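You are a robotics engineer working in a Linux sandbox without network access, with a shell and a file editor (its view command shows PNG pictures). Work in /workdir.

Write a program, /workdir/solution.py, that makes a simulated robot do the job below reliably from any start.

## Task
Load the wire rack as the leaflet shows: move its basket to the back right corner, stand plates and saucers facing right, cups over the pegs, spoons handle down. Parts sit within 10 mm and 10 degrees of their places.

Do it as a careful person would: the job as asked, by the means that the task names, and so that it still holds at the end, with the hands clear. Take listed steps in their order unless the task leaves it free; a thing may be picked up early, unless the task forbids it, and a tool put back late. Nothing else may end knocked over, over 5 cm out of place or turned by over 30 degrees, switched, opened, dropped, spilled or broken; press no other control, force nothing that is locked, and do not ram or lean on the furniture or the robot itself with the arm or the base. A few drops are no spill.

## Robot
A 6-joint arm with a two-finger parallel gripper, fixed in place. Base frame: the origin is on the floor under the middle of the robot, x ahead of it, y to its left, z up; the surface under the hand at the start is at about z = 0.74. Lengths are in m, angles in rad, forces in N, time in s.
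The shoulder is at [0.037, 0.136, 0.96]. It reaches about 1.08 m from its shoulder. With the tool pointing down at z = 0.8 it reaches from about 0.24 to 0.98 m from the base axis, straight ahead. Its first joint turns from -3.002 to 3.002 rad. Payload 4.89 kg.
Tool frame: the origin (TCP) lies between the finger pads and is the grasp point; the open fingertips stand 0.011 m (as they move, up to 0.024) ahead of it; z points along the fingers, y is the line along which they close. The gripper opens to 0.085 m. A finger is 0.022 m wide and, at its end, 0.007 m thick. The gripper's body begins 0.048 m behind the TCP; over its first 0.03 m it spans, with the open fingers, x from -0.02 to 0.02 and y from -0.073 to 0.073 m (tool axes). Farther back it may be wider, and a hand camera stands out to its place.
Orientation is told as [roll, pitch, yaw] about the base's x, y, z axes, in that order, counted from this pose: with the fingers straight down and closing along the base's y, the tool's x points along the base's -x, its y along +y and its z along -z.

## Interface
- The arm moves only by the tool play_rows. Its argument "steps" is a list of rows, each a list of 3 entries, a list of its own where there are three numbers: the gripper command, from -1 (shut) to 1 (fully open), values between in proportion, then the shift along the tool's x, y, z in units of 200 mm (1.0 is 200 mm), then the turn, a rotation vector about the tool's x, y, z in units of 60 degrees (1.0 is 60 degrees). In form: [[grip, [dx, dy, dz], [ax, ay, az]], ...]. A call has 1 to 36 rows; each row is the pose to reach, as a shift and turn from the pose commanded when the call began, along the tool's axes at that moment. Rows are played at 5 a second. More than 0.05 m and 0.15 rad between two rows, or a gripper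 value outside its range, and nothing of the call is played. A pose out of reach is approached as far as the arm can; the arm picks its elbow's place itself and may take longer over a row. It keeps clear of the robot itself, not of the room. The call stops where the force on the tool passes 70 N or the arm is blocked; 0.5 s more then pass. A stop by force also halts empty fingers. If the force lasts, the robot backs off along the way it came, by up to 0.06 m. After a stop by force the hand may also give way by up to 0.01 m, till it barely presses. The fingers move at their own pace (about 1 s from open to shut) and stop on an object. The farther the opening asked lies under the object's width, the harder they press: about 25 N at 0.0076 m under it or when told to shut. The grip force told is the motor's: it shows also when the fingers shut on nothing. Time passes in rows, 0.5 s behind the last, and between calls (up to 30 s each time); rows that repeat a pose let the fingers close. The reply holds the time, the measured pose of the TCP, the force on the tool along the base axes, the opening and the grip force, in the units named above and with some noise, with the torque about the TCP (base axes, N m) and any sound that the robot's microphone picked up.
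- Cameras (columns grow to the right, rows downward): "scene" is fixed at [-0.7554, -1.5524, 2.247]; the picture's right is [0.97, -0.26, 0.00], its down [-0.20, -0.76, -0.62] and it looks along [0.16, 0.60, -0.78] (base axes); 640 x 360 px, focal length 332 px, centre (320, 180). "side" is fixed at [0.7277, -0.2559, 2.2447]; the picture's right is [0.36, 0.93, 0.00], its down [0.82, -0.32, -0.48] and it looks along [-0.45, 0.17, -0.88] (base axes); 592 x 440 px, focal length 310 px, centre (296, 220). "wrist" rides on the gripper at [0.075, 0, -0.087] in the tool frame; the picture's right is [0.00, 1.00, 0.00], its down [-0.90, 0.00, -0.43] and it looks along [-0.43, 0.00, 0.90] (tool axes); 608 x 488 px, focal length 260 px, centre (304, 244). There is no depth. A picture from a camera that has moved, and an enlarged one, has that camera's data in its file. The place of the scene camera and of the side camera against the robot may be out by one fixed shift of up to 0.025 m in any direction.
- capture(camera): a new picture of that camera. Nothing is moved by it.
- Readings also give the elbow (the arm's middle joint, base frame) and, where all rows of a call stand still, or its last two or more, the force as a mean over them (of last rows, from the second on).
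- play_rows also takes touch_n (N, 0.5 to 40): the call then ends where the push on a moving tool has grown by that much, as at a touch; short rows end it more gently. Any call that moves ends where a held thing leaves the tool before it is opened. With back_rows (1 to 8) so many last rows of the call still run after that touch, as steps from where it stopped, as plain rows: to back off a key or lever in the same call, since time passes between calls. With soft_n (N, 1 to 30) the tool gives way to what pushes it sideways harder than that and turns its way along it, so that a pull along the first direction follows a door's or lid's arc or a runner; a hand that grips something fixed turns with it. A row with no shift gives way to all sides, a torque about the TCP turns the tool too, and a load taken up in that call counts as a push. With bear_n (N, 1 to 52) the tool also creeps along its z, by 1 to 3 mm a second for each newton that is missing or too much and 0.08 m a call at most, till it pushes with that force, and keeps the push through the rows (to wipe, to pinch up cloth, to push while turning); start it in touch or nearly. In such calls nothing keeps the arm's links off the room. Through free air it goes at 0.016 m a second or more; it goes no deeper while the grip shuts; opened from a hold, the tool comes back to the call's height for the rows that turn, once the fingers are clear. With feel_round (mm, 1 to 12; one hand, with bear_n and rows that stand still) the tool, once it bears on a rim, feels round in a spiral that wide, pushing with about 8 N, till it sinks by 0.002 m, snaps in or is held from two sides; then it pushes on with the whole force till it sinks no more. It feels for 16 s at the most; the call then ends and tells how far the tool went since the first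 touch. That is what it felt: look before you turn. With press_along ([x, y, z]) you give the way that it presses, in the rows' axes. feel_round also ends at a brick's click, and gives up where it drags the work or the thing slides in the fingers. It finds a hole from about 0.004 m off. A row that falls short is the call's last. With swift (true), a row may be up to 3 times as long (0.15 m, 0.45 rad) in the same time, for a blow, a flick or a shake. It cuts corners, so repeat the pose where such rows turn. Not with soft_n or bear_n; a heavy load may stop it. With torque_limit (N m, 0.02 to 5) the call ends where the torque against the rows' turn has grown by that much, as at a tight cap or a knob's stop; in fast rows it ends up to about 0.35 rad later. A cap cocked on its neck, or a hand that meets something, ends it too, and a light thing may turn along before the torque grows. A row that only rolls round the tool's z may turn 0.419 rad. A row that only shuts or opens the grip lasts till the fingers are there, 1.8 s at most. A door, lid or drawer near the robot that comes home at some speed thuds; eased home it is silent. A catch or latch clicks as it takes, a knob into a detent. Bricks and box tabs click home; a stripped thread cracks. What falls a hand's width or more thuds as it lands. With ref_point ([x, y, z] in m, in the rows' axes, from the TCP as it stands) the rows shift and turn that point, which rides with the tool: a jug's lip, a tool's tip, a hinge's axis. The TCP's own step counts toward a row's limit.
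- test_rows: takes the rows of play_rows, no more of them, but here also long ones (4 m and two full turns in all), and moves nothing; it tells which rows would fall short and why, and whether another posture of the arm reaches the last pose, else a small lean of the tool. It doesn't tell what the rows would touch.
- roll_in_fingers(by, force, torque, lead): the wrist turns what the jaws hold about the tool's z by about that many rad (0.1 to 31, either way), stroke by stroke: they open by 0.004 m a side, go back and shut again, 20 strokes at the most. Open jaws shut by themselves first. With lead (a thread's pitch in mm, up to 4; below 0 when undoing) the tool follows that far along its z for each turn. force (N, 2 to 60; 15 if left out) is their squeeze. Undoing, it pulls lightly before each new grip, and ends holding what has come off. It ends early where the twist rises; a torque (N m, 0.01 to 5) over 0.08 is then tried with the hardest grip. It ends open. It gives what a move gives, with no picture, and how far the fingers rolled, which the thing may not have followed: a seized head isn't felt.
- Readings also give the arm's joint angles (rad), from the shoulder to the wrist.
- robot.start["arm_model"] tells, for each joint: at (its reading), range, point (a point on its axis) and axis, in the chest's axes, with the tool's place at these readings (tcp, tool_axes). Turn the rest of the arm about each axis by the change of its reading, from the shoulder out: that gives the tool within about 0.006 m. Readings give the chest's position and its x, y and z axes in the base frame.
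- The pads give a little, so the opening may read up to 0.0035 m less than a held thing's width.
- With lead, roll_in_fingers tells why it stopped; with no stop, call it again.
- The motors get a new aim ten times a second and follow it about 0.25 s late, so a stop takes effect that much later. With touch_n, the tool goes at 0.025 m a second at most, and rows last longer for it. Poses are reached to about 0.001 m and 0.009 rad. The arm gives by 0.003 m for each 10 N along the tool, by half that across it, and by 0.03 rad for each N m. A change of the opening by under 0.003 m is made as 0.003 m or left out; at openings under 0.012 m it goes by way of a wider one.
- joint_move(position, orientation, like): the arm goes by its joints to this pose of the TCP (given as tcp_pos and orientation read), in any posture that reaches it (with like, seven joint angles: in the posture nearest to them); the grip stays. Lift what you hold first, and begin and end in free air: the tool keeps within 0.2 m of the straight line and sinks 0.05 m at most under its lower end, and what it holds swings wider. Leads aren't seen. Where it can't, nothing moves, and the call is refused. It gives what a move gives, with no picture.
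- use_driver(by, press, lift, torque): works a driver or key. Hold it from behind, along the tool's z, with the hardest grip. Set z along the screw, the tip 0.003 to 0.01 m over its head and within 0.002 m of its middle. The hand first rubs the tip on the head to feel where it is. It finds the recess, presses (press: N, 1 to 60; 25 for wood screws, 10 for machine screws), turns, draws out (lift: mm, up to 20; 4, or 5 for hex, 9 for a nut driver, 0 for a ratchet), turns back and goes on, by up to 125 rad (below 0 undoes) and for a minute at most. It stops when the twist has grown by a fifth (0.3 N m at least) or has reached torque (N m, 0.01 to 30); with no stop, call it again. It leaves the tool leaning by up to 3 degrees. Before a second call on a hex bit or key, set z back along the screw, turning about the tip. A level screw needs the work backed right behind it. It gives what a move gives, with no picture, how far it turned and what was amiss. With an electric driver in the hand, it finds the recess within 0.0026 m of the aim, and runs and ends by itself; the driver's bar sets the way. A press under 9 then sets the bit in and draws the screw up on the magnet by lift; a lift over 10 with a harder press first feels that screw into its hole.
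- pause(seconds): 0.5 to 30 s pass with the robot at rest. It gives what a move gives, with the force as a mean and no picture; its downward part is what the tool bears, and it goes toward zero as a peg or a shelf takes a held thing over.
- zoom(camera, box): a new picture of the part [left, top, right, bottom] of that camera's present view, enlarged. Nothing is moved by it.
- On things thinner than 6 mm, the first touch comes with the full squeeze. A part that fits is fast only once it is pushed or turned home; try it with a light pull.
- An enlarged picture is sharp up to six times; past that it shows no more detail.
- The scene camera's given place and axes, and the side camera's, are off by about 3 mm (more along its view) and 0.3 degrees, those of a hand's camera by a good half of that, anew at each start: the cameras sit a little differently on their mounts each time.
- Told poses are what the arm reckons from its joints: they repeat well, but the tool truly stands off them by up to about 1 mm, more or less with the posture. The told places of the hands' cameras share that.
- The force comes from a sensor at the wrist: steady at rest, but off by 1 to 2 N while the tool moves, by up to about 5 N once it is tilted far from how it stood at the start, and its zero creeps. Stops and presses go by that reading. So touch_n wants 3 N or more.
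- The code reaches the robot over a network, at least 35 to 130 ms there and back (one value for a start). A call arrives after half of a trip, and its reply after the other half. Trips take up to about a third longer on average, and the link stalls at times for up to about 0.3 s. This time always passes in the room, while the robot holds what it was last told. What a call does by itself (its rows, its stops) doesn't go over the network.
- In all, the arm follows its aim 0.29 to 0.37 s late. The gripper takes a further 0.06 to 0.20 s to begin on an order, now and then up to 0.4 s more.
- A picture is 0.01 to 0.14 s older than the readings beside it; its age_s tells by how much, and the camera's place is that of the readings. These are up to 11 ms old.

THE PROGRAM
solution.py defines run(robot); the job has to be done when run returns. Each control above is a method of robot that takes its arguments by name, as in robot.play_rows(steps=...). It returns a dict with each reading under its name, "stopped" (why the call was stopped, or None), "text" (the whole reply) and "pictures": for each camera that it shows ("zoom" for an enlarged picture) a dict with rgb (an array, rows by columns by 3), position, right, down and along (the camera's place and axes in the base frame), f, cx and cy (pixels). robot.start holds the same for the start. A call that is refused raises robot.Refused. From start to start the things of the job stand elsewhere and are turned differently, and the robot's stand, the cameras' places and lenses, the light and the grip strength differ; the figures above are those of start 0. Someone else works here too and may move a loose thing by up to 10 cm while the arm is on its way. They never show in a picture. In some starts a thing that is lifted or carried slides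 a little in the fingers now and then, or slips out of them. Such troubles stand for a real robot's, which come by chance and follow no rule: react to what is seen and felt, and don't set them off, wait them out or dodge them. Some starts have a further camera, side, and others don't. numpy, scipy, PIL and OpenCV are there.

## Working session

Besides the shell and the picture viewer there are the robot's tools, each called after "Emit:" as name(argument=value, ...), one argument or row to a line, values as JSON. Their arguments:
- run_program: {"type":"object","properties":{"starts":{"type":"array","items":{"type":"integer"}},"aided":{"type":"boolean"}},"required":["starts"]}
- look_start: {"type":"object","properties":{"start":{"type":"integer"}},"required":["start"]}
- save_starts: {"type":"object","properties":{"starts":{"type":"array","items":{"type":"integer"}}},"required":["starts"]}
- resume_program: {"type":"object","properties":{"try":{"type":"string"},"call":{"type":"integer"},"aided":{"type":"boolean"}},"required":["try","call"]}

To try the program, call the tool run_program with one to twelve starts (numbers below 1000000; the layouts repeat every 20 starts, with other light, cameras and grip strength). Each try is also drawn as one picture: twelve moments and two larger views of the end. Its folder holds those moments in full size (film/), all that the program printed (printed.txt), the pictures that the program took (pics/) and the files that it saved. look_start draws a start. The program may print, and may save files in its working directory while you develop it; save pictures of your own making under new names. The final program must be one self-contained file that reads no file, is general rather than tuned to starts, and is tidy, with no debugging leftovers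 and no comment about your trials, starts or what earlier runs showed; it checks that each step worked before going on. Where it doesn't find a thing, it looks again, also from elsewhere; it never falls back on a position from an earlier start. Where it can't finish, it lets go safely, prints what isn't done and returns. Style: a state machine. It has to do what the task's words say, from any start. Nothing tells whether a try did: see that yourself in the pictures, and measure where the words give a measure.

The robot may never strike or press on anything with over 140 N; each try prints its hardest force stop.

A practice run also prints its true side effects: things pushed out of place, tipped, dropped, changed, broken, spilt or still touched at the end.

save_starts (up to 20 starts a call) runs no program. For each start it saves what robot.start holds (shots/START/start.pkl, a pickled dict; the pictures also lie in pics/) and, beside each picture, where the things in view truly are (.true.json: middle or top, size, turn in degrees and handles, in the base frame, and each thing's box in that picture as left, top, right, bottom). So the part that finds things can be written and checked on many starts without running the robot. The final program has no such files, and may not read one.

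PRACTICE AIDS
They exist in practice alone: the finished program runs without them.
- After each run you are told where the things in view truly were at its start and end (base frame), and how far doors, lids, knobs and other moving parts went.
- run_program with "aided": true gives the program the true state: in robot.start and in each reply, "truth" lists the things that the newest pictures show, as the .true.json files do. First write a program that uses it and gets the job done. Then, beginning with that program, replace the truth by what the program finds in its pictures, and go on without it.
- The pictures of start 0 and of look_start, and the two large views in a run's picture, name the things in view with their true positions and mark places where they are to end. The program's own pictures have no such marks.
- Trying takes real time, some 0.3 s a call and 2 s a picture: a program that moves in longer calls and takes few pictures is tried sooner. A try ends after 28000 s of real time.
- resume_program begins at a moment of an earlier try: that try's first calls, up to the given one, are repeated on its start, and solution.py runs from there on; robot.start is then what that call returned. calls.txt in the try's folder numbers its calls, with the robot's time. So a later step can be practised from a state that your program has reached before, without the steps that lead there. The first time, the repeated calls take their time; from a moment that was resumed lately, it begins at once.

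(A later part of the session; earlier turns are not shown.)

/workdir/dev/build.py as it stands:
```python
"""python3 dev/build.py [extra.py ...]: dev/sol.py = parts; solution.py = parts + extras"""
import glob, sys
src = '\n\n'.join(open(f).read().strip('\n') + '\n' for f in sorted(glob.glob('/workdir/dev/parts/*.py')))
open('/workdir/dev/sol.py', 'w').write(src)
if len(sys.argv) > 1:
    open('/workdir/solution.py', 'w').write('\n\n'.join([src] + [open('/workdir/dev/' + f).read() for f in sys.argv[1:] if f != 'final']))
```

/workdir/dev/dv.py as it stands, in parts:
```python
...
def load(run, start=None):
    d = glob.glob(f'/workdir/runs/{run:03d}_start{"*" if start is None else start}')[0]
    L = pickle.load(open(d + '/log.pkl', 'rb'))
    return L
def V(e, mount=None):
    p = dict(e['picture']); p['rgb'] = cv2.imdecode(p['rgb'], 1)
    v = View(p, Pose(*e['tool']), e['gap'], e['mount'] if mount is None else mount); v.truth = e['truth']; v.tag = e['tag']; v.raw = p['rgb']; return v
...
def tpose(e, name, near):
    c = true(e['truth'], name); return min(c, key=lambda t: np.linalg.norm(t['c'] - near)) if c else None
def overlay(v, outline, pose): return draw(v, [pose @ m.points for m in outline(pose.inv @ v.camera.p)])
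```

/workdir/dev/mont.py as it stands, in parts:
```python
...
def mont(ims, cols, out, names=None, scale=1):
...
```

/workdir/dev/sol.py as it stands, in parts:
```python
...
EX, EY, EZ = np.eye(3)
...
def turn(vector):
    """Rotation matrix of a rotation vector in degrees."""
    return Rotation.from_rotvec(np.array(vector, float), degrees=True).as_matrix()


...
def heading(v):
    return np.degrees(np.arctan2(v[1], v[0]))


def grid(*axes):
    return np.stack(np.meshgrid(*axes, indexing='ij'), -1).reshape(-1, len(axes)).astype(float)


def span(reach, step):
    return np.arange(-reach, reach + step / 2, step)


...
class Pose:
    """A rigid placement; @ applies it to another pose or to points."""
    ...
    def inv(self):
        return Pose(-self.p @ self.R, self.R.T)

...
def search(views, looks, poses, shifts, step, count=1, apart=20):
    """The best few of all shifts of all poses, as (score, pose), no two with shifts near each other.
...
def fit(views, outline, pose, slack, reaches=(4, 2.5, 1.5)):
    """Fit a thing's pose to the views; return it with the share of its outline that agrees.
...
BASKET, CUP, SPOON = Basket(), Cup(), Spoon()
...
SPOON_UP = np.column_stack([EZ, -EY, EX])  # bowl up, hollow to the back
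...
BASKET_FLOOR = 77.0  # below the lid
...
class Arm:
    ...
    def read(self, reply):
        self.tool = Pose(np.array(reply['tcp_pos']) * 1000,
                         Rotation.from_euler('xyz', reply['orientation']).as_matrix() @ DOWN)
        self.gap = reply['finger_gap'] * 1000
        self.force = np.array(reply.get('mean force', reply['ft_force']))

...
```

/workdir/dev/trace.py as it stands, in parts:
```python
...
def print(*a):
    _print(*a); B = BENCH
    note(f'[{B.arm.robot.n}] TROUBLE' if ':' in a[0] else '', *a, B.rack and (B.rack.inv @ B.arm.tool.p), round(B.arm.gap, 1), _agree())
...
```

```bash
cd /workdir && grep -E "^      " runs/018_start11/log.txt | cut -c1-150 | head -150
```

```text
      [69] travel [139.4 -85.4 214.4] 62.8 [ 0.7  0.2 -0.5] B T[105 -86  81] y-90 t0 S T[ -85 -238   10] y0 t0
      [83] travel [ 89.8 -21.9 213.8] 6.8 [ 1.7 -1.5  1.2] B T[105 -87  81] y-90 t0 S T[109 -21 195] y-118 t90
      [85] insert [ 88.9 -22.1 200.2] 6.8 [ 1.6 -2.1  1.2] B T[105 -87  81] y-90 t0 S T[107 -21 182] y16 t90
      [86] feel [ 89.6 -21.5 170. ] 6.8 [ 1.5 -2.1  1.7] B T[105 -87  81] y-90 t0 S T[108 -20 151] y7 t90
      [87] feel [ 89.4 -21.3 127.9] 6.8 [ 1.2 -1.9  1.2] B T[105 -87  81] y-90 t0 S T[108 -20 109] y-108 t90
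      [88] release [ 89.3 -21.3 127.9] 12.8 [ 1.1 -2.   1.3] B T[105 -87  81] y-90 t0 S T[113 -19  89] y-12 t79
      [89] insert [ 75.3 -23.1 128.3] 12.8 [ 1.8 -2.4  1.2] B T[105 -87  81] y-90 t0 S T[113 -19  88] y-13 t80
      [97] travel [139.7 -85.5 213.8] 12.8 [ 0.3  0.1 -0.8] B T[105 -87  81] y-90 t0 S T[113 -19  88] y-13 t80
      [100] travel [106.5 -21.1 186.4] 48.0 [ 0.7 -0.1 -0.2] B T[104 -87  81] y-90 t0 S T[113 -19  88] y-13 t80
      [101] reach [106.9 -21.  185.3] 48.0 [ 0.5  0.5 -0.4] B T[104 -87  81] y-90 t0 S T[113 -19  88] y-13 t80
      [103] feel [106.9 -19.6 150.4] 48.0 [ 0.7 -0.1 -0.5] B T[104 -87  81] y-90 t0 S T[113 -19  88] y-13 t80
      [104] close [106.9 -19.6 150.6] 6.8 [ 0.9  0.  -0.3] B T[104 -87  81] y-90 t0 S T[108 -17  89] y-94 t90
      [105] lift [106.6 -21.6 180.7] 6.8 [ 0.7 -0.3 -1. ] B T[104 -87  81] y-90 t0 S T[108 -19 119] y-93 t90
      [106] stand [107.  -18.6 182.9] 6.8 [ 0.6  0.1 -0.9] B T[104 -87  81] y-90 t0 S T[108 -19 121] y112 t90
      [107] stand [103.4 -18.7 183.2] 7.2 [ 0.1  0.  -0.7] B T[104 -87  81] y-90 t0 S T[105 -20 122] y-87 t90
      [109] feel [103.  -13.3 159.9] 7.2 [ 1.  -0.8 -0.6] B T[104 -87  81] y-90 t0 S T[104 -17  98] y97 t90
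      [110] feel [103.3 -13.4 150.8] 7.2 [ 0.8 -0.3  0.2] B T[104 -87  81] y-90 t0 S T[105 -17  89] y98 t90
      [112] feel [103.2 -13.5 150.8] 7.2 [ 1.1  0.5 -0.2] B T[104 -87  81] y-90 t0 S T[104 -18  89] y83 t90
      [114] seat [103.2 -13.5 150.8] 7.2 [ 1.   0.4 -0.1] B T[104 -87  81] y-90 t0 S T[104 -18  89] y83 t90
      [115] release [103.2 -13.5 150.8] 32.0 [ 0.9  0.4 -0.3] B T[104 -87  81] y-90 t0 S T[ 98 -19  89] y179 t84
      [116] stand [103.2 -13.6 185.7] 32.0 [ 0.6 -0.4 -0.7] B T[104 -87  81] y-90 t0 S T[ 98 -19  89] y179 t84
      [117] travel [103.  -13.5 211. ] 32.0 [ 0.5 -0.7 -0.9] B T[104 -87  81] y-90 t0 S T[ 98 -19  89] y179 t84
      [124] travel [139.4 -86.  213.6] 32.0 [ 0.5 -0.4 -0.2] B T[104 -87  81] y-90 t0 S T[ 98 -19  89] y179 t84
      [127] travel [103.6 -16.9 187.3] 48.0 [ 0.1 -0.2  0.3] B T[104 -87  81] y-90 t0 S T[ 98 -19  89] y179 t84
      [128] reach [103.6 -16.8 187.2] 48.0 [ 0.1 -0.4  0.4] B T[104 -87  81] y-90 t0 S T[ 98 -19  89] y179 t84
      [130] feel [103.8 -17.5 151.7] 48.0 [ 0.3 -0.4 -0.3] B T[104 -87  81] y-90 t0 S T[ 98 -19  89] y179 t84
      [131] close [103.8 -17.5 151.7] 7.2 [ 0.4 -0.4 -0.3] B T[104 -87  81] y-90 t0 S T[105 -19  89] y-145 t90
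      [132] lift [103.6 -18.7 181.5] 6.8 [ 0.6 -0.1 -1.4] B T[104 -87  81] y-90 t0 S T[105 -21 119] y-136 t90
      [133] stand [103.7 -18.6 183.2] 6.8 [ 0.4 -0.3 -1.4] B T[104 -87  81] y-90 t0 S T[105 -21 120] y-150 t90
      [134] stand [103.7 -18.7 183. ] 7.2 [ 0.2  0.  -1. ] B T[104 -87  81] y-90 t0 S T[105 -20 120] y-111 t90
      [136] feel [103.4 -13.7 159.3] 7.2 [ 0.6  0.1 -0.7] B T[104 -87  81] y-90 t0 S T[105 -18  97] y86 t90
      [137] feel [104.3 -13.9 151.8] 7.2 [ 0.5 -0.2  0.3] B T[104 -87  81] y-90 t0 S T[106 -18  89] y87 t90
      [139] feel [104.2 -13.8 151.7] 7.2 [ 0.1  0.  -0.3] B T[104 -87  81] y-90 t0 S T[106 -18  89] y94 t90
      [141] seat [104.1 -13.8 151.8] 7.2 [ 0.2 -0.2 -0.5] B T[104 -87  81] y-90 t0 S T[106 -18  89] y98 t90
      [142] release [104.1 -13.9 151.8] 32.0 [ 0.1 -0.5 -0.6] B T[104 -87  81] y-90 t0 S T[106 -16  89] y93 t90
      [143] stand [104.5 -13.3 187. ] 32.0 [ 0.2 -0.2 -1. ] B T[104 -87  81] y-90 t0 S T[106 -16  89] y93 t90
      [144] travel [104.2 -13.3 211.4] 32.0 [ 0.1 -0.3 -0.8] B T[104 -87  81] y-90 t0 S T[106 -16  89] y93 t90
      [151] travel [139.5 -85.8 214.7] 32.0 [-0.2 -0.4 -0.2] B T[104 -87  81] y-90 t0 S T[106 -16  89] y93 t90
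      [165] travel [  88.5 -152.   213. ] 6.8 [ 1.1 -3.   1.3] B T[104 -87  81] y-90 t0 S T[ 107 -153  193] y-93 t90
      [167] insert [  88.6 -150.4  199.9] 6.8 [ 1.4 -2.5  1.3] B T[104 -87  81] y-90 t0 S T[ 107 -152  180] y-93 t90
      [168] feel [  88.  -151.1  170.2] 6.8 [ 0.9 -2.1  1.4] B T[104 -87  81] y-90 t0 S T[ 107 -152  151] y-70 t90
      [169] feel [  87.9 -150.5  128.4] 6.8 [ 0.8 -2.4  1.6] B T[104 -87  81] y-90 t0 S T[ 107 -152  109] y-133 t90
      [170] release [  87.8 -150.5  128.4] 12.8 [ 0.8 -2.5  1.8] B T[105 -87  81] y-90 t0 S T[ 112 -151   88] y-24 t80
      [171] insert [  74.1 -150.1  127.8] 12.8 [ 1.4 -2.3  1. ] B T[105 -87  81] y-90 t0 S T[ 112 -151   88] y-24 t80
      [179] travel [139.5 -86.5 214.4] 12.8 [ 0.2 -0.1 -0.2] B T[105 -87  81] y-90 t0 S T[ 112 -151   88] y-24 t80
      [182] travel [ 105.5 -156.5  184.9] 48.0 [ 0.9  0.2 -0.2] B T[106 -87  81] y-90 t0 S T[ 112 -151   88] y-24 t80
      [183] reach [ 106.6 -155.4  185.2] 48.0 [0.3 0.2 0. ] B T[106 -87  81] y-90 t0 S T[ 112 -151   88] y-24 t80
      [185] feel [ 106.  -153.5  150.4] 48.0 [ 0.6 -0.5 -0.2] B T[106 -87  81] y-90 t0 S T[ 112 -151   88] y-24 t80
      [186] close [ 105.9 -153.5  150.6] 7.2 [ 0.4 -0.4  0.1] B T[106 -87  81] y-90 t0 S T[ 106 -154   89] y-92 t90
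      [187] lift [ 105.6 -157.6  180.1] 7.2 [ 0.6  0.2 -1. ] B T[106 -87  81] y-90 t0 S T[ 106 -158  119] y-93 t90
      [188] stand [ 106.4 -151.   184.1] 7.2 [ 0.2 -0.8 -0.3] B T[106 -87  81] y-90 t0 S T[ 107 -156  123] y-96 t90
      [189] stand [ 103.1 -150.6  182.4] 7.2 [ 0.2 -0.3 -0.4] B T[106 -87  81] y-90 t0 S T[ 103 -147  121] y84 t90
      [191] feel [ 103.  -156.7  160.7] 7.2 [ 0.3 -0.5  0. ] B T[106 -87  81] y-90 t0 S T[ 103 -151   99] y82 t90
      [192] feel [ 102.6 -156.5  150.3] 7.2 [0.  0.  0.4] B T[106 -87  81] y-90 t0 S T[ 103 -150   89] y82 t90
      [194] feel [ 103.  -156.6  150.3] 7.2 [ 0.  -0.2  0.5] B T[106 -87  81] y-90 t0 S T[ 103 -150   89] y58 t90
      [196] seat [ 103.  -156.6  150.3] 7.2 [ 0.  -0.2  0.4] B T[106 -87  81] y-90 t0 S T[ 103 -150   89] y57 t90
      [197] release [ 103.  -156.4  150.3] 32.0 [ 0.1 -0.4  0.3] B T[106 -87  81] y-90 t0 S T[  96 -151   89] y179 t84
      [198] stand [ 102.7 -156.4  184.6] 32.0 [ 1.1  0.  -0.4] B T[106 -87  81] y-90 t0 S T[  96 -151   89] y179 t84
      [199] travel [ 102.8 -157.5  212. ] 32.0 [ 0.2 -0.1 -0.7] B T[106 -87  81] y-90 t0 S T[  96 -151   89] y179 t84
      [206] travel [139.8 -85.9 214.1] 32.0 [ 0.1 -0.1 -0.6] B T[106 -87  81] y-90 t0 S T[  96 -151   89] y179 t84
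      [209] travel [ 103.1 -147.5  187.6] 48.0 [ 0.2 -0.3 -0.1] B T[105 -87  81] y-90 t0 S T[  96 -151   89] y179 t84
      [210] reach [ 103.  -148.1  186.6] 48.0 [0.2 0.1 0.4] B T[105 -87  81] y-90 t0 S T[  96 -151   89] y179 t84
      [212] feel [ 102.9 -148.8  151.9] 48.0 [ 0.5  0.1 -0.1] B T[105 -87  81] y-90 t0 S T[  96 -151   89] y179 t84
      [213] close [ 102.9 -148.8  151.9] 6.8 [ 0.4  0.1 -0.1] B T[105 -87  81] y-90 t0 S T[ 103 -151   89] y0 t90
      [214] lift [ 103.  -149.8  181.8] 6.8 [ 0.2 -0.1 -0.8] B T[105 -87  81] y-90 t0 S T[ 103 -152  119] y-1 t90
      [215] stand [ 102.9 -150.2  183.7] 6.8 [-0.1 -0.4 -0.7] B T[105 -87  81] y-90 t0 S T[ 103 -152  121] y-87 t90
      [216] stand [ 102.9 -151.   183. ] 7.2 [ 0.   0.  -0.7] B T[105 -87  81] y-90 t0 S T[ 103 -152  120] y-87 t90
      [218] feel [ 103.  -156.3  159.9] 7.2 [ 0.6 -0.3 -0.1] B T[105 -87  81] y-90 t0 S T[ 103 -155   97] y-87 t90
      [219] feel [ 103.4 -156.1  152. ] 7.2 [0.5 0.1 0.6] B T[105 -87  81] y-90 t0 S T[ 103 -155   89] y-87 t90
      [221] feel [ 103.4 -156.2  152. ] 7.2 [ 0.3 -0.1  0.6] B T[105 -87  81] y-90 t0 S T[ 103 -155   89] y-87 t90
      [223] seat [ 103.4 -156.2  152. ] 7.2 [ 0.3 -0.   0.2] B T[105 -87  81] y-90 t0 S T[ 103 -155   89] y-87 t90
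      [224] release [ 103.4 -156.2  152. ] 32.0 [ 0.4  0.  -0. ] B T[105 -87  81] y-90 t0 S T[ 102 -158   89] y-96 t89
      [225] stand [ 102.9 -156.2  186.7] 32.0 [ 0.9 -0.3 -0.9] B T[105 -87  81] y-90 t0 S T[ 102 -158   89] y-96 t89
      [226] travel [ 102.8 -156.   211.9] 32.0 [ 0.7  0.2 -0.6] B T[105 -87  81] y-90 t0 S T[ 102 -158   89] y-96 t89
      [233] travel [139.3 -85.9 214.2] 32.0 [ 0.3 -0.  -0.3] B T[105 -87  81] y-90 t0 S T[ 102 -158   89] y-96 t89
      [236] travel [ 102.9 -167.   185.7] 48.0 [ 1.1 -0.5  0.4] B T[105 -87  81] y-90 t0 S T[ 102 -158   89] y-96 t89
      [237] reach [ 104.  -167.   185.8] 48.0 [ 0.6 -0.1  0.1] B T[105 -87  81] y-90 t0 S T[ 102 -158   89] y-96 t89
      [239] feel [ 102.6 -162.3  151.9] 48.0 [ 0.9 -0.3  0.2] B T[105 -87  81] y-90 t0 S T[ 102 -158   89] y-96 t89
      [240] close [ 102.6 -162.3  151.9] 6.8 [ 1.  -0.3  0.1] B T[105 -87  81] y-90 t0 S T[ 103 -158   89] y-90 t90
      [241] lift [ 102.8 -161.   181.6] 6.8 [ 0.8  0.  -1. ] B T[105 -87  81] y-90 t0 S T[ 103 -157  119] y-90 t90
      [242] stand [ 102.9 -150.   184.4] 6.8 [ 0.3 -0.7 -0.3] B T[105 -87  81] y-90 t0 S T[ 103 -153  121] y99 t90
      [243] stand [ 101.5 -150.7  183.3] 6.8 [ 0.7 -0.8 -0.2] B T[105 -87  81] y-90 t0 S T[ 102 -154  120] y97 t90
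      [245] feel [ 103.  -156.2  160. ] 7.2 [ 1.3  0.2 -0.6] B T[105 -87  81] y-90 t0 S T[ 103 -157   97] y-89 t90
      [246] feel [ 103.1 -156.5  152.3] 7.2 [ 0.5 -0.3  0.2] B T[105 -87  81] y-90 t0 S T[ 103 -157   89] y-89 t90
      [248] feel [ 102.7 -155.9  152.2] 7.2 [ 0.1 -0.1  0.3] B T[105 -87  81] y-90 t0 S T[ 103 -156   89] y-87 t90
      [250] seat [ 102.8 -155.9  152.2] 7.2 [ 0.2 -0.1  0.2] B T[105 -87  81] y-90 t0 S T[ 103 -156   89] y-86 t90
      [251] release [ 102.7 -155.9  152.2] 32.0 [ 0.2 -0.1  0. ] B T[105 -87  81] y-90 t0 S T[  96 -156   89] y-165 t84
      [252] stand [ 102.6 -155.7  187.4] 32.0 [ 0.6 -0.2 -0.8] B T[105 -87  81] y-90 t0 S T[  96 -156   89] y-165 t84
      [253] travel [ 102.8 -155.8  211.4] 32.0 [ 1.   0.2 -0.6] B T[105 -87  81] y-90 t0 S T[  96 -156   89] y-165 t84
      [260] travel [139.3 -85.6 213.8] 32.0 [ 0.5  0.1 -0.1] B T[105 -87  81] y-90 t0 S T[ 98 -17  88] y162 t82
      [263] travel [ 103.8 -155.9  187.5] 48.0 [ 0.2 -0.2  0. ] B T[106 -87  81] y-90 t0 S T[  97 -156   89] y-165 t84
      [264] reach [ 102.5 -155.9  185.8] 48.0 [ 0.3  0.  -0.6] B T[106 -87  81] y-90 t0 S T[  97 -156   89] y-165 t84
      [266] feel [ 103.8 -155.5  152.6] 48.0 [-0.1  0.2  0.3] B T[106 -87  81] y-90 t0 S T[  97 -156   89] y-165 t84
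      [267] close [ 103.8 -155.6  152.5] 6.8 [0.5 0.2 0.1] B T[106 -87  81] y-90 t0 S T[ 105 -155   89] y-76 t90
      [268] lift [ 103.3 -149.9  182.4] 6.8 [ 1.  0. -1.] B T[106 -87  81] y-90 t0 S T[ 105 -150  119] y-79 t90
      [269] stand [ 104.4 -151.   183.1] 6.8 [ 0.9  0.  -0.6] B T[106 -87  81] y-90 t0 S T[ 105 -151  120] y-81 t90
      [270] stand [ 103.3 -150.8  184.7] 6.8 [ 0.7 -0.1 -1.1] B T[106 -87  81] y-90 t0 S T[ 105 -151  122] y-84 t90
      [272] feel [ 104.6 -156.5  160.5] 6.8 [ 0.9 -0.1 -0.2] B T[106 -87  81] y-90 t0 S T[ 106 -154   98] y-94 t90
      [273] feel [ 104.1 -156.5  152.2] 6.8 [0.  0.5 0.7] B T[106 -87  81] y-90 t0 S T[ 105 -154   89] y-89 t90
      [275] seat [ 104.2 -156.5  152.2] 6.8 [-0.2  0.2  0.9] B T[106 -87  81] y-90 t0 S T[ 105 -154   89] y-89 t90
      [276] release [ 104.2 -156.1  152.2] 32.0 [0.  0.2 0.2] B T[106 -87  81] y-90 t0 S T[ 104 -157   89] y-95 t89
      [277] stand [ 103.8 -156.   187.3] 32.0 [ 0.7  0.1 -0.2] B T[106 -87  81] y-90 t0 S T[ 104 -157   89] y-95 t89
      [278] travel [ 104.2 -155.7  212. ] 32.0 [0.5 0.2 0.6] B T[106 -87  81] y-90 t0 S T[ 104 -157   89] y-95 t89
      [285] travel [138.5 -85.7 214.3] 32.0 [0.6 0.  0.2] B T[106 -87  81] y-90 t0 S T[ 104 -157   89] y-95 t89
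      [288] travel [ 103.6 -170.9  185.4] 48.0 [1.7 0.  0.1] B T[105 -87  81] y-90 t0 S T[ 103 -157   89] y-95 t89
      [289] reach [ 103.7 -170.4  185.2] 48.0 [1.  0.3 0.4] B T[105 -87  81] y-90 t0 S T[ 103 -157   89] y-95 t89
      [291] feel [ 102.9 -164.2  150. ] 48.0 [1.  0.  0.2] B T[105 -87  81] y-90 t0 S T[ 103 -157   89] y-95 t89
      [292] close [ 102.9 -164.3  150. ] 6.8 [ 1.1 -0.1  0.2] B T[105 -87  81] y-90 t0 S T[ 104 -157   89] y-92 t90
      [293] lift [ 102.9 -165.4  180.9] 6.8 [ 0.6 -0.6 -0.2] B T[105 -87  81] y-90 t0 S T[ 103 -159  120] y-92 t90
      [294] stand [ 103.3 -151.8  182.1] 6.8 [ 0.8 -0.5 -0.6] B T[105 -87  81] y-90 t0 S T[ 104 -156  120] y93 t90
      [295] stand [ 102.6 -150.6  183. ] 6.8 [ 1.   0.2 -1.1] B T[105 -87  81] y-90 t0 S T[ 103 -155  121] y90 t90
      [297] feel [ 102.8 -156.4  158.5] 7.2 [ 0.8 -0.2 -0.1] B T[105 -87  81] y-90 t0 S T[ 103 -158   97] y114 t90
      [298] feel [ 103.  -156.7  150.7] 7.2 [0.5 0.7 0.5] B T[105 -87  81] y-90 t0 S T[ 103 -158   89] y57 t90
      [300] feel [ 103.  -156.8  150.7] 7.2 [0.6 0.3 0.4] B T[105 -87  81] y-90 t0 S T[ 103 -158   89] y64 t90
      [302] seat [ 103.  -156.8  150.7] 7.2 [ 0.4  0.3 -0.1] B T[105 -87  81] y-90 t0 S T[ 103 -158   89] y63 t90
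      [303] release [ 103.  -156.8  150.7] 32.0 [ 0.4  0.3 -0.2] B T[105 -87  81] y-90 t0 S T[  96 -158   89] y180 t84
      [304] stand [ 102.8 -156.8  185.4] 32.0 [ 0.9  0.2 -0.1] B T[105 -87  81] y-90 t0 S T[  96 -158   89] y180 t84
      [305] travel [ 103.  -156.9  211.8] 32.0 [ 0.6 -0.4 -0.8] B T[105 -87  81] y-90 t0 S T[  96 -158   89] y180 t84
      [312] travel [138.6 -86.  214.2] 32.0 [ 0.5 -0.3 -0.2] B T[105 -87  81] y-90 t0 S T[ 98 -17  88] y163 t82
      [315] travel [ 103.7 -156.3  186.8] 48.0 [ 0.3 -0.3 -0.2] B T[106 -87  81] y-90 t0 S T[  96 -158   89] y180 t84
      [316] reach [ 103.4 -156.2  186.7] 48.0 [ 0.5 -0.5  0.3] B T[106 -87  81] y-90 t0 S T[  96 -158   89] y180 t84
      [318] feel [ 102.8 -156.2  151.5] 48.0 [ 0.7 -0.7 -0.1] B T[106 -87  81] y-90 t0 S T[  96 -158   89] y180 t84
      [319] close [ 102.8 -156.2  151.4] 6.8 [ 0.7 -0.6 -0.1] B T[106 -87  81] y-90 t0 S T[ 103 -158   89] y0 t90
      [320] lift [ 103.2 -150.3  181.8] 6.8 [ 0.8 -0.7 -1. ] B T[106 -87  81] y-90 t0 S T[ 103 -153  119] y2 t90
      [321] stand [ 103.2 -151.3  182.8] 6.8 [ 0.9 -0.4 -1. ] B T[106 -87  81] y-90 t0 S T[ 103 -154  120] y61 t90
      [322] stand [ 102.  -151.2  182.8] 7.2 [ 1.1  0.3 -1.1] B T[106 -87  81] y-90 t0 S T[ 102 -154  120] y0 t90
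      [324] feel [ 103.  -156.3  159.4] 7.2 [ 0.5 -0.1 -0.4] B T[106 -87  81] y-90 t0 S T[ 104 -156   97] y-91 t90
      [325] feel [ 103.  -156.3  151.6] 7.2 [ 0.9 -0.2 -0.2] B T[106 -87  81] y-90 t0 S T[ 104 -156   89] y-91 t90
      [327] feel [ 103.1 -156.3  151.6] 7.2 [ 0.7 -0.3  0.2] B T[106 -87  81] y-90 t0 S T[ 103 -156   89] y-80 t90
      [329] seat [ 103.1 -156.3  151.6] 7.2 [ 0.5 -0.3 -0.3] B T[106 -87  81] y-90 t0 S T[ 103 -156   89] y-80 t90
      [330] release [ 103.1 -156.3  151.6] 32.0 [ 0.5 -0.3 -0.6] B T[106 -87  81] y-90 t0 S T[  96 -158   89] y-143 t84
      [331] stand [ 102.4 -156.2  186.3] 32.0 [ 0.6 -0.2 -0.7] B T[106 -87  81] y-90 t0 S T[  96 -158   89] y-143 t84
      [332] travel [ 102.6 -156.2  211.7] 32.0 [ 0.  -0.1 -0.3] B T[106 -87  81] y-90 t0 S T[  96 -158   89] y-143 t84
      [339] travel [139.9 -85.6 214.6] 32.0 [ 0.1  0.1 -0.6] B T[106 -87  81] y-90 t0 S T[ 98 -17  88] y163 t81
      [342] travel [ 103.  -164.1  186.1] 48.0 [ 1.1 -0.1  0.2] B T[106 -87  81] y-90 t0 S T[  97 -158   89] y-143 t84
      [343] reach [ 103.1 -165.1  186.3] 48.0 [ 1.  -0.2  0.2] B T[106 -87  81] y-90 t0 S T[  97 -158   89] y-143 t84
      [345] feel [ 103.7 -161.1  151.9] 48.0 [ 0.4 -0.6 -0.2] B T[106 -87  81] y-90 t0 S T[  97 -158   89] y-143 t84
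      [346] close [ 103.7 -161.   151.9] 7.2 [ 0.3 -0.4 -0.4] B T[106 -87  81] y-90 t0 S T[ 105 -158   89] y-90 t90
      [347] lift [ 103.7 -158.8  181.2] 7.2 [ 0.6  0.  -1.1] B T[106 -87  81] y-90 t0 S T[ 105 -156  119] y-91 t90
      [348] stand [ 103.7 -150.9  183.9] 7.2 [ 1.   0.  -0.8] B T[106 -87  81] y-90 t0 S T[ 105 -155  121] y93 t90
      [349] stand [ 103.7 -150.9  182.9] 7.2 [ 0.5 -0.2 -0.5] B T[106 -87  81] y-90 t0 S T[ 105 -154  120] y94 t90
      [351] feel [ 104.2 -156.1  160.3] 7.2 [0.9 0.  0. ] B T[106 -87  81] y-90 t0 S T[ 106 -156   97] y-93 t90
      [352] feel [ 103.5 -155.5  152. ] 7.2 [ 1.1 -0.2  0.3] B T[106 -87  81] y-90 t0 S T[ 105 -156   89] y-92 t90
      [354] feel [ 103.4 -156.2  151.9] 7.2 [ 0.9  0.1 -0.2] B T[106 -87  81] y-90 t0 S T[ 105 -157   89] y-93 t90
      [356] seat [ 103.4 -156.2  151.9] 7.2 [ 0.7  0.  -0.4] B T[106 -87  81] y-90 t0 S T[ 105 -157   89] y-93 t90
      [357] release [ 103.4 -156.2  151.9] 32.0 [ 0.7 -0.1 -0.6] B T[106 -87  81] y-90 t0 S T[ 105 -155   89] y116 t90
      [358] stand [ 103.6 -156.3  186.9] 32.0 [ 0.4 -0.2 -0.7] B T[106 -87  81] y-90 t0 S T[ 105 -156   89] y164 t90
      [359] travel [ 103.5 -156.1  211.6] 32.0 [ 1.1 -0.7  0. ] B T[106 -87  81] y-90 t0 S T[ 105 -156   89] y164 t90
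      [366] travel [138.7 -85.4 214.5] 32.0 [-0.1 -0.2 -0.4] B T[106 -87  81] y-90 t0 S T[ 105 -156   89] y164 t90
      [380] travel [ 88.7 -39.2 213.9] 6.4 [ 0.  -2.3  1.4] B T[105 -87  81] y-90 t0 S T[108 -46 194] y89 t91
```

```bash
cd /workdir && cat dev/mont.py && cat > /tmp/a.py <<'EOF'
exec(open('/workdir/dev/dv.py').read())
L=load(18)
for i,e in enumerate(L):
    if 'examine' in e['tag'] and e.get('place','') and 'spoon' in e['place'] and e['picture']['f']>700: print(i,e['n'],e['place'],e['tag'][:30],round(e['picture']['f']),end=' | ')
EOF
python3 /tmp/a.py
```

```text
import sys, pickle, numpy as np
from PIL import Image, ImageDraw
def pic(r):
    if 'rgb' in r: return r
    p=r['pictures']; return p.get('zoom') or p.get('wrist')
def mont(ims, cols, out, names=None, scale=1):
    w=max(i.shape[1] for i in ims); h=max(i.shape[0] for i in ims)
    rows=(len(ims)+cols-1)//cols
    M=Image.new('RGB',(w*cols,h*rows))
    for k,i in enumerate(ims):
        M.paste(Image.fromarray(np.ascontiguousarray(i)),((k%cols)*w,(k//cols)*h))
        if names: ImageDraw.Draw(M).text(((k%cols)*w+3,(k//cols)*h+3),names[k],fill=(0,255,0))
    if scale!=1: M=M.resize((int(M.width*scale),int(M.height*scale)),Image.LANCZOS)
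    M.save(out)
if __name__=='__main__':
    s=pickle.load(open(sys.argv[1],'rb'))
    cols=int(sys.argv[2]); names=sys.argv[3:] or list(s)
    ims=[pic(s[n.rstrip('!')])['rgb'] for n in names]
    ims=[i[::-1,::-1] if n.endswith('!') else i for i,n in zip(ims,names)]
    mont(ims,cols,'/tmp/m.png',names)
21 92 spoon 1 _vo2/examine/examine 1218 | 22 94 spoon 1 _vo2/examine/examine 1334 | 23 96 spoon 1 _vo2/examine/examine 1205 | 26 119 spoon 1 _vo2/examine/examine 1224 | 27 121 spoon 1 _vo2/examine/examine 1326 | 28 123 spoon 1 _vo2/examine/examine 1195 | 31 146 spoon 1 _vo2/examine/examine 1224 | 32 148 spoon 1 _vo2/examine/examine 1326 | 33 150 spoon 1 _vo2/examine/examine 1195 | 38 174 spoon 4 _vo2/examine/examine 1214 | 39 176 spoon 4 _vo2/examine/examine 1334 | 40 178 spoon 4 _vo2/examine/examine 1195 | 43 201 spoon 4 _vo2/examine/examine 1224 | 44 203 spoon 4 _vo2/examine/examine 1334 | 45 205 spoon 4 _vo2/examine/examine 1195 | 48 228 spoon 4 _vo2/examine/examine 1218 | 49 230 spoon 4 _vo2/examine/examine 1326 | 50 232 spoon 4 _vo2/examine/examine 1196 | 53 255 spoon 4 _vo2/examine/examine 1214 | 54 257 spoon 4 _vo2/examine/examine 1334 | 55 259 spoon 4 _vo2/examine/examine 1195 | 58 280 spoon 4 _vo2/examine/examine 1214 | 59 282 spoon 4 _vo2/examine/examine 1326 | 60 284 spoon 4 _vo2/examine/examine 1195 | 63 307 spoon 4 _vo2/examine/examine 1224 | 64 309 spoon 4 _vo2/examine/examine 1326 | 65 311 spoon 4 _vo2/examine/examine 1196 | 68 334 spoon 4 _vo2/examine/examine 1214 | 69 336 spoon 4 _vo2/examine/examine 1334 | 70 338 spoon 4 _vo2/examine/examine 1195 | 73 361 spoon 4 _vo2/examine/examine 1224 | 74 363 spoon 4 _vo2/examine/examine 1326 | 75 365 spoon 4 _vo2/examine/examine 1184 | 80 389 spoon 2 _vo2/examine/examine 1218 | 81 391 spoon 2 _vo2/examine/examine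 1334 | 82 393 spoon 2 _vo2/examine/examine 1195 | 85 416 spoon 2 _vo2/examine/examine 1214 | 86 418 spoon 2 _vo2/examine/examine 1334 | 87 420 spoon 2 _vo2/examine/examine 1195 | 90 443 spoon 2 _vo2/examine/examine 1224 | 91 445 spoon 2 _vo2/examine/examine 1320 | 92 447 spoon 2 _vo2/examine/examine 1195 | 95 470 spoon 2 _vo2/examine/examine 1214 | 96 472 spoon 2 _vo2/examine/examine 1326 | 97 474 spoon 2 _vo2/examine/examine 1195 | 102 498 spoon 3 _vo2/examine/examine 1214 | 103 500 spoon 3 _vo2/examine/examine 1334 | 104 502 spoon 3 _vo2/examine/examine 1187 | 107 525 spoon 3 _vo2/examine/examine 1230 | 108 527 spoon 3 _vo2/examine/examine 1320 | 109 529 spoon 3 _vo2/examine/examine 1195 | 112 552 spoon 3 _vo2/examine/examine 1224 | 113 554 spoon 3 _vo2/examine/examine 1334 | 114 556 spoon 3 _vo2/examine/examine 1195 | 117 579 spoon 3 _vo2/examine/examine 1218 | 118 581 spoon 3 _vo2/examine/examine 1334 | 119 583 spoon 3 _vo2/examine/examine 1205 | 122 588 spoon 1 _vo2/examine/examine 1224 | 123 590 spoon 1 _vo2/examine/examine 1334 | 124 592 spoon 1 _vo2/examine/examine 1195 | 125 594 spoon 1 _vo2/examine/examine 1361 | 126 596 spoon 1 _vo2/examine/examine 1195 | 127 598 spoon 1 _vo2/examine/examine 1178 | 130 621 spoon 1 _vo2/examine/examine 1218 | 131 623 spoon 1 _vo2/examine/examine 1326 | 132 625 spoon 1 _vo2/examine/examine 1195 | 135 630 spoon 4 _vo2/examine/examine 1214 | 136 632 spoon 4 _vo2/examine/examine 1334 | 137 634 spoon 4 _vo2/examine/examine 1195 | 138 636 spoon 2 _vo2/examine/examine 1214 | 139 638 spoon 2 _vo2/examine/examine 1334 | 140 640 spoon 2 _vo2/examine/examine 1195 | 141 642 spoon 3 _vo2/examine/examine 1224 | 142 644 spoon 3 _vo2/examine/examine 1334 | 143 646 spoon 3 _vo2/examine/examine 1195 | 
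```

```bash
cd /workdir && cat > /tmp/a.py <<'EOF'
exec(open('/workdir/dev/dv.py').read())
L=load(18)
ims=[]
for i in (58,85,43):
    for k in range(3): ims.append(V(L[i+k]).raw)
mont(ims,3,'/tmp/m.png')
EOF
python3 /tmp/a.py
```

```text
(no output)
```

View /tmp/m.png

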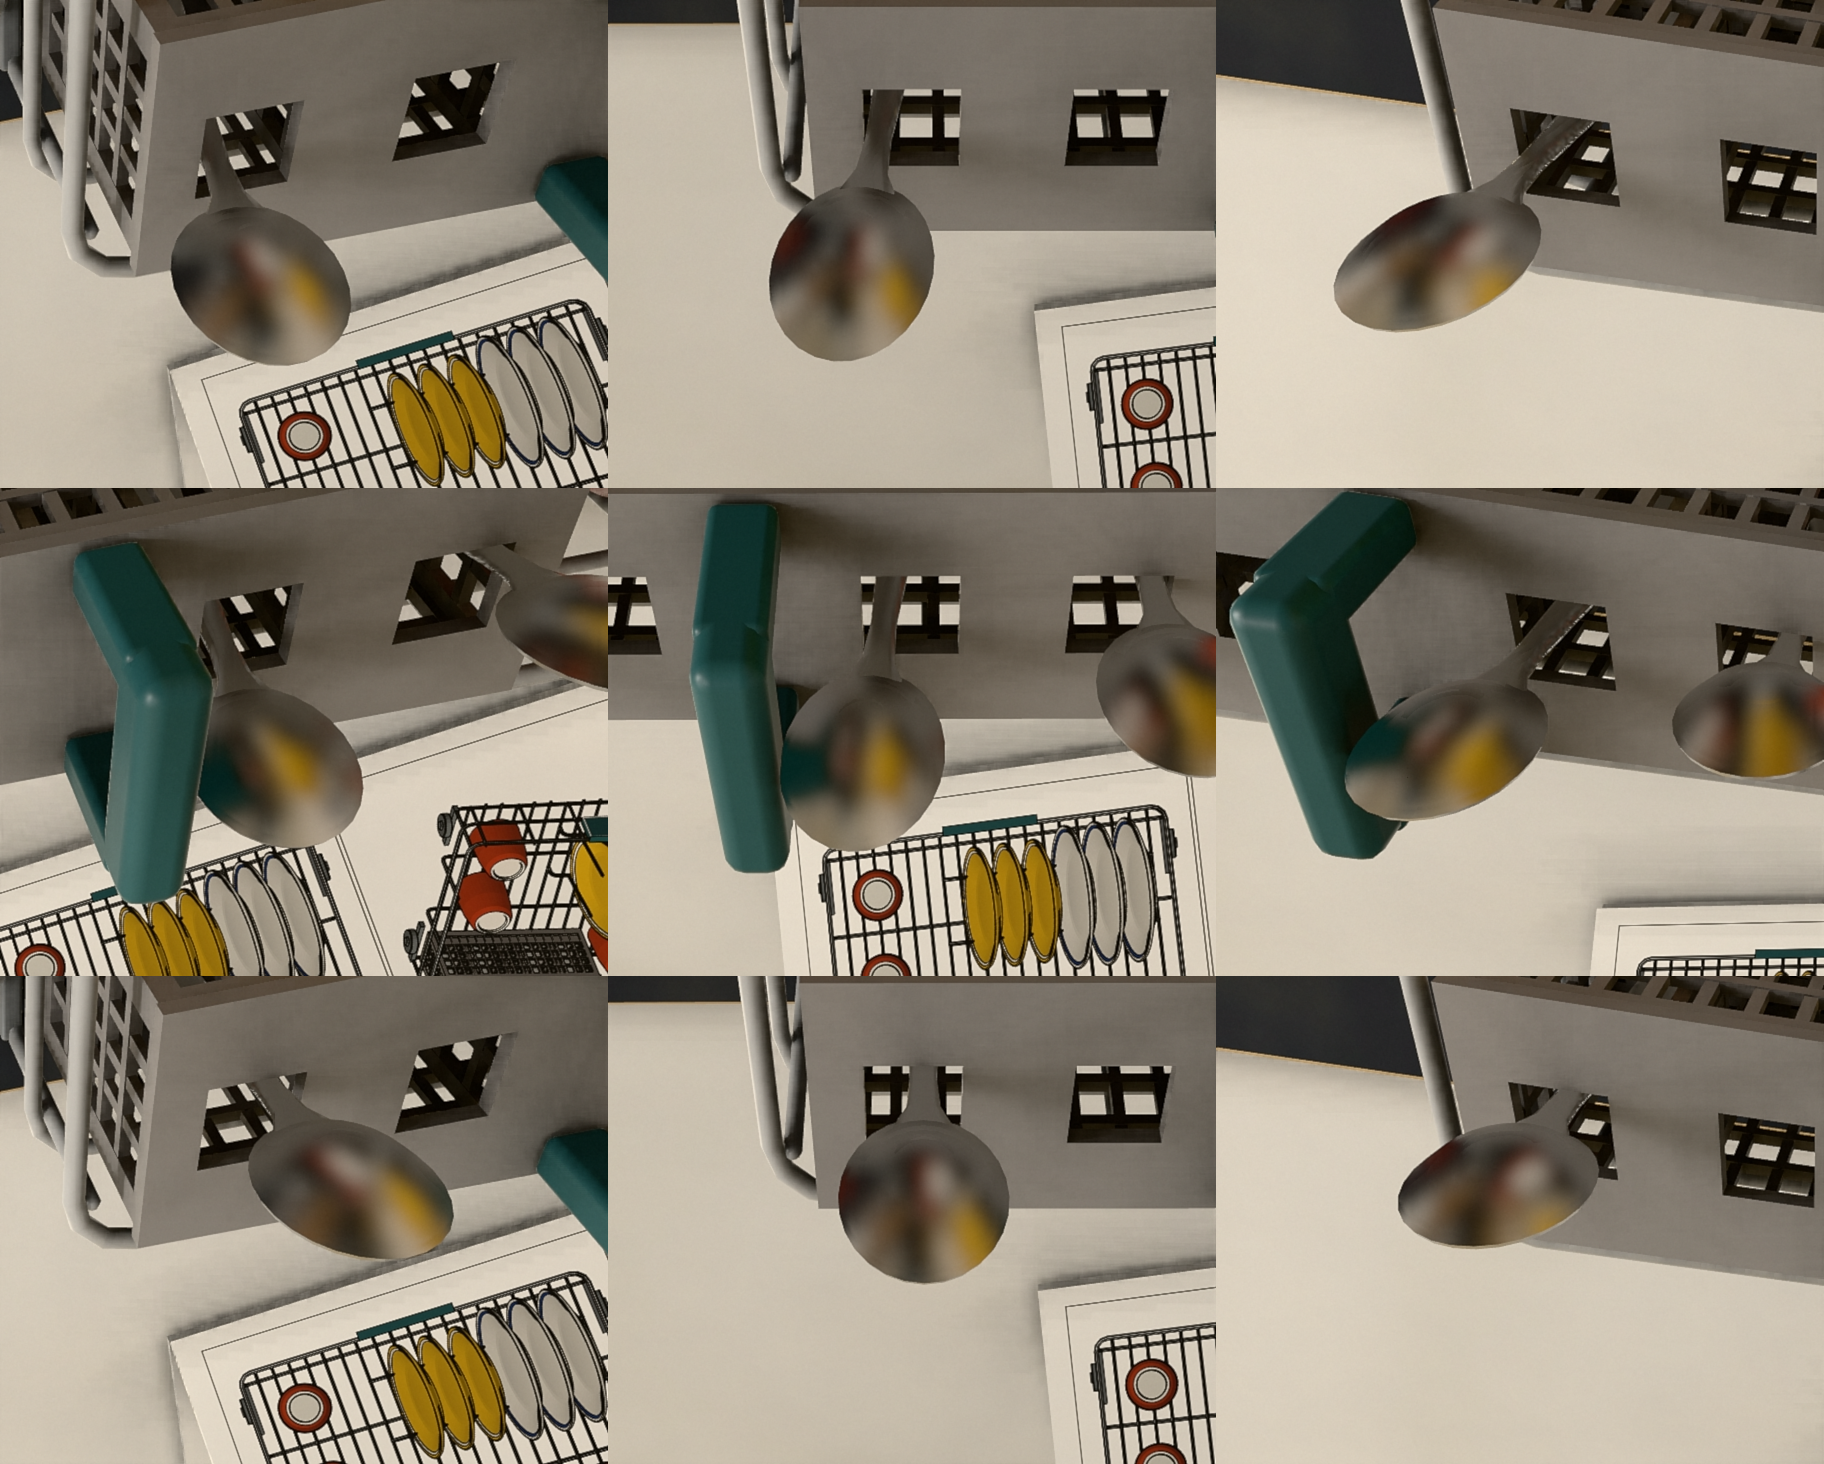

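```bash
cd /workdir && cat > /tmp/sp.py <<'EOF'
exec(open('/workdir/dev/dv.py').read())
L=load(18)
HOLES={'spoon 1':66,'spoon 2':28,'spoon 3':-28,'spoon 4':-66}
def case(i):
    e=L[i]; rack=Pose(*e['rack']); vs=[V(L[i+k]) for k in range(3)]
    j=max(k for k in range(i) if L[k]['picture']['f']<700 and 'examine' in L[k]['tag'] and L[k]['picture']['f']>300)
    vb=V(L[j]); b=fit([vb],BASKET.outline,rack@Pose((104.8,-85,101)),BASKET.standing,(6,4,2.5,1.5))[0]
    goal=b@Pose((0,HOLES[e['place']],-BASKET_FLOOR),SPOON_UP)@Pose(-SPOON.tip)
    t=tpose(L[i+2],'spoon',goal.p)
    return vs,rack,goal,t
def old(vs,goal,facing):
    poses=[]
    for back, aside, twist in grid(span(12, 4), span(12, 4), span(60, 30)):
        R = turn((0, -back, aside)) @ turn(EX * (facing + twist))
        foot = SPOON.tip - R[:, 0] * BASKET_FLOOR * [0, 1, 1]
        poses.append(goal @ Pose(foot, R) @ Pose(-SPOON.tip))
    shifts = grid([0], span(7.5, 1.5), span(7.5, 1.5)) @ goal.R.T
    found = search(vs, SPOON.top_outline, poses, shifts, 1.5, 3, 3)
    fits = [fit(vs, SPOON.top_outline, pose, SPOON.upright, (2.5, 2, 1.5)) for _, pose in found]
    return fits
def desc(rack,p):
    l=rack.inv@p
    return f"{l@(0,0,-1.5)} lean{np.degrees(l.x[:2]).round(1)} f{heading(l.z):.0f}"
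if __name__=='__main__':
    ims=[]
    for i in (58,85):
        vs,rack,goal,t=case(i)
        fits=old(vs,goal,0)
        for p,a in fits: print(desc(rack,p),a)
        p=max(fits,key=lambda x:x[1])[0]
        ims+=[overlay(v,SPOON.top_outline,p) for v in vs]
    mont(ims,3,'/tmp/m.png')
EOF
python3 /tmp/sp.py
```

```text
[ 102.6 -155.    89.1] lean[ 0.3 -7.7] f-2 0.8939393939393939
[ 101.8 -154.6   89.4] lean[ 0.9 -8. ] f-1 0.9090909090909091
[ 101.8 -152.9   89.3] lean[  1.2 -10.2] f-2 0.9166666666666666
[101.1 -57.9  90.6] lean[ 1.4 -8.7] f-2 0.7954545454545454
[ 95.1 -58.2  87.8] lean[ 11.8 -13.3] f58 0.5909090909090909
[104.4 -54.2  88.1] lean[ -8.6 -11.6] f30 0.553030303030303
```

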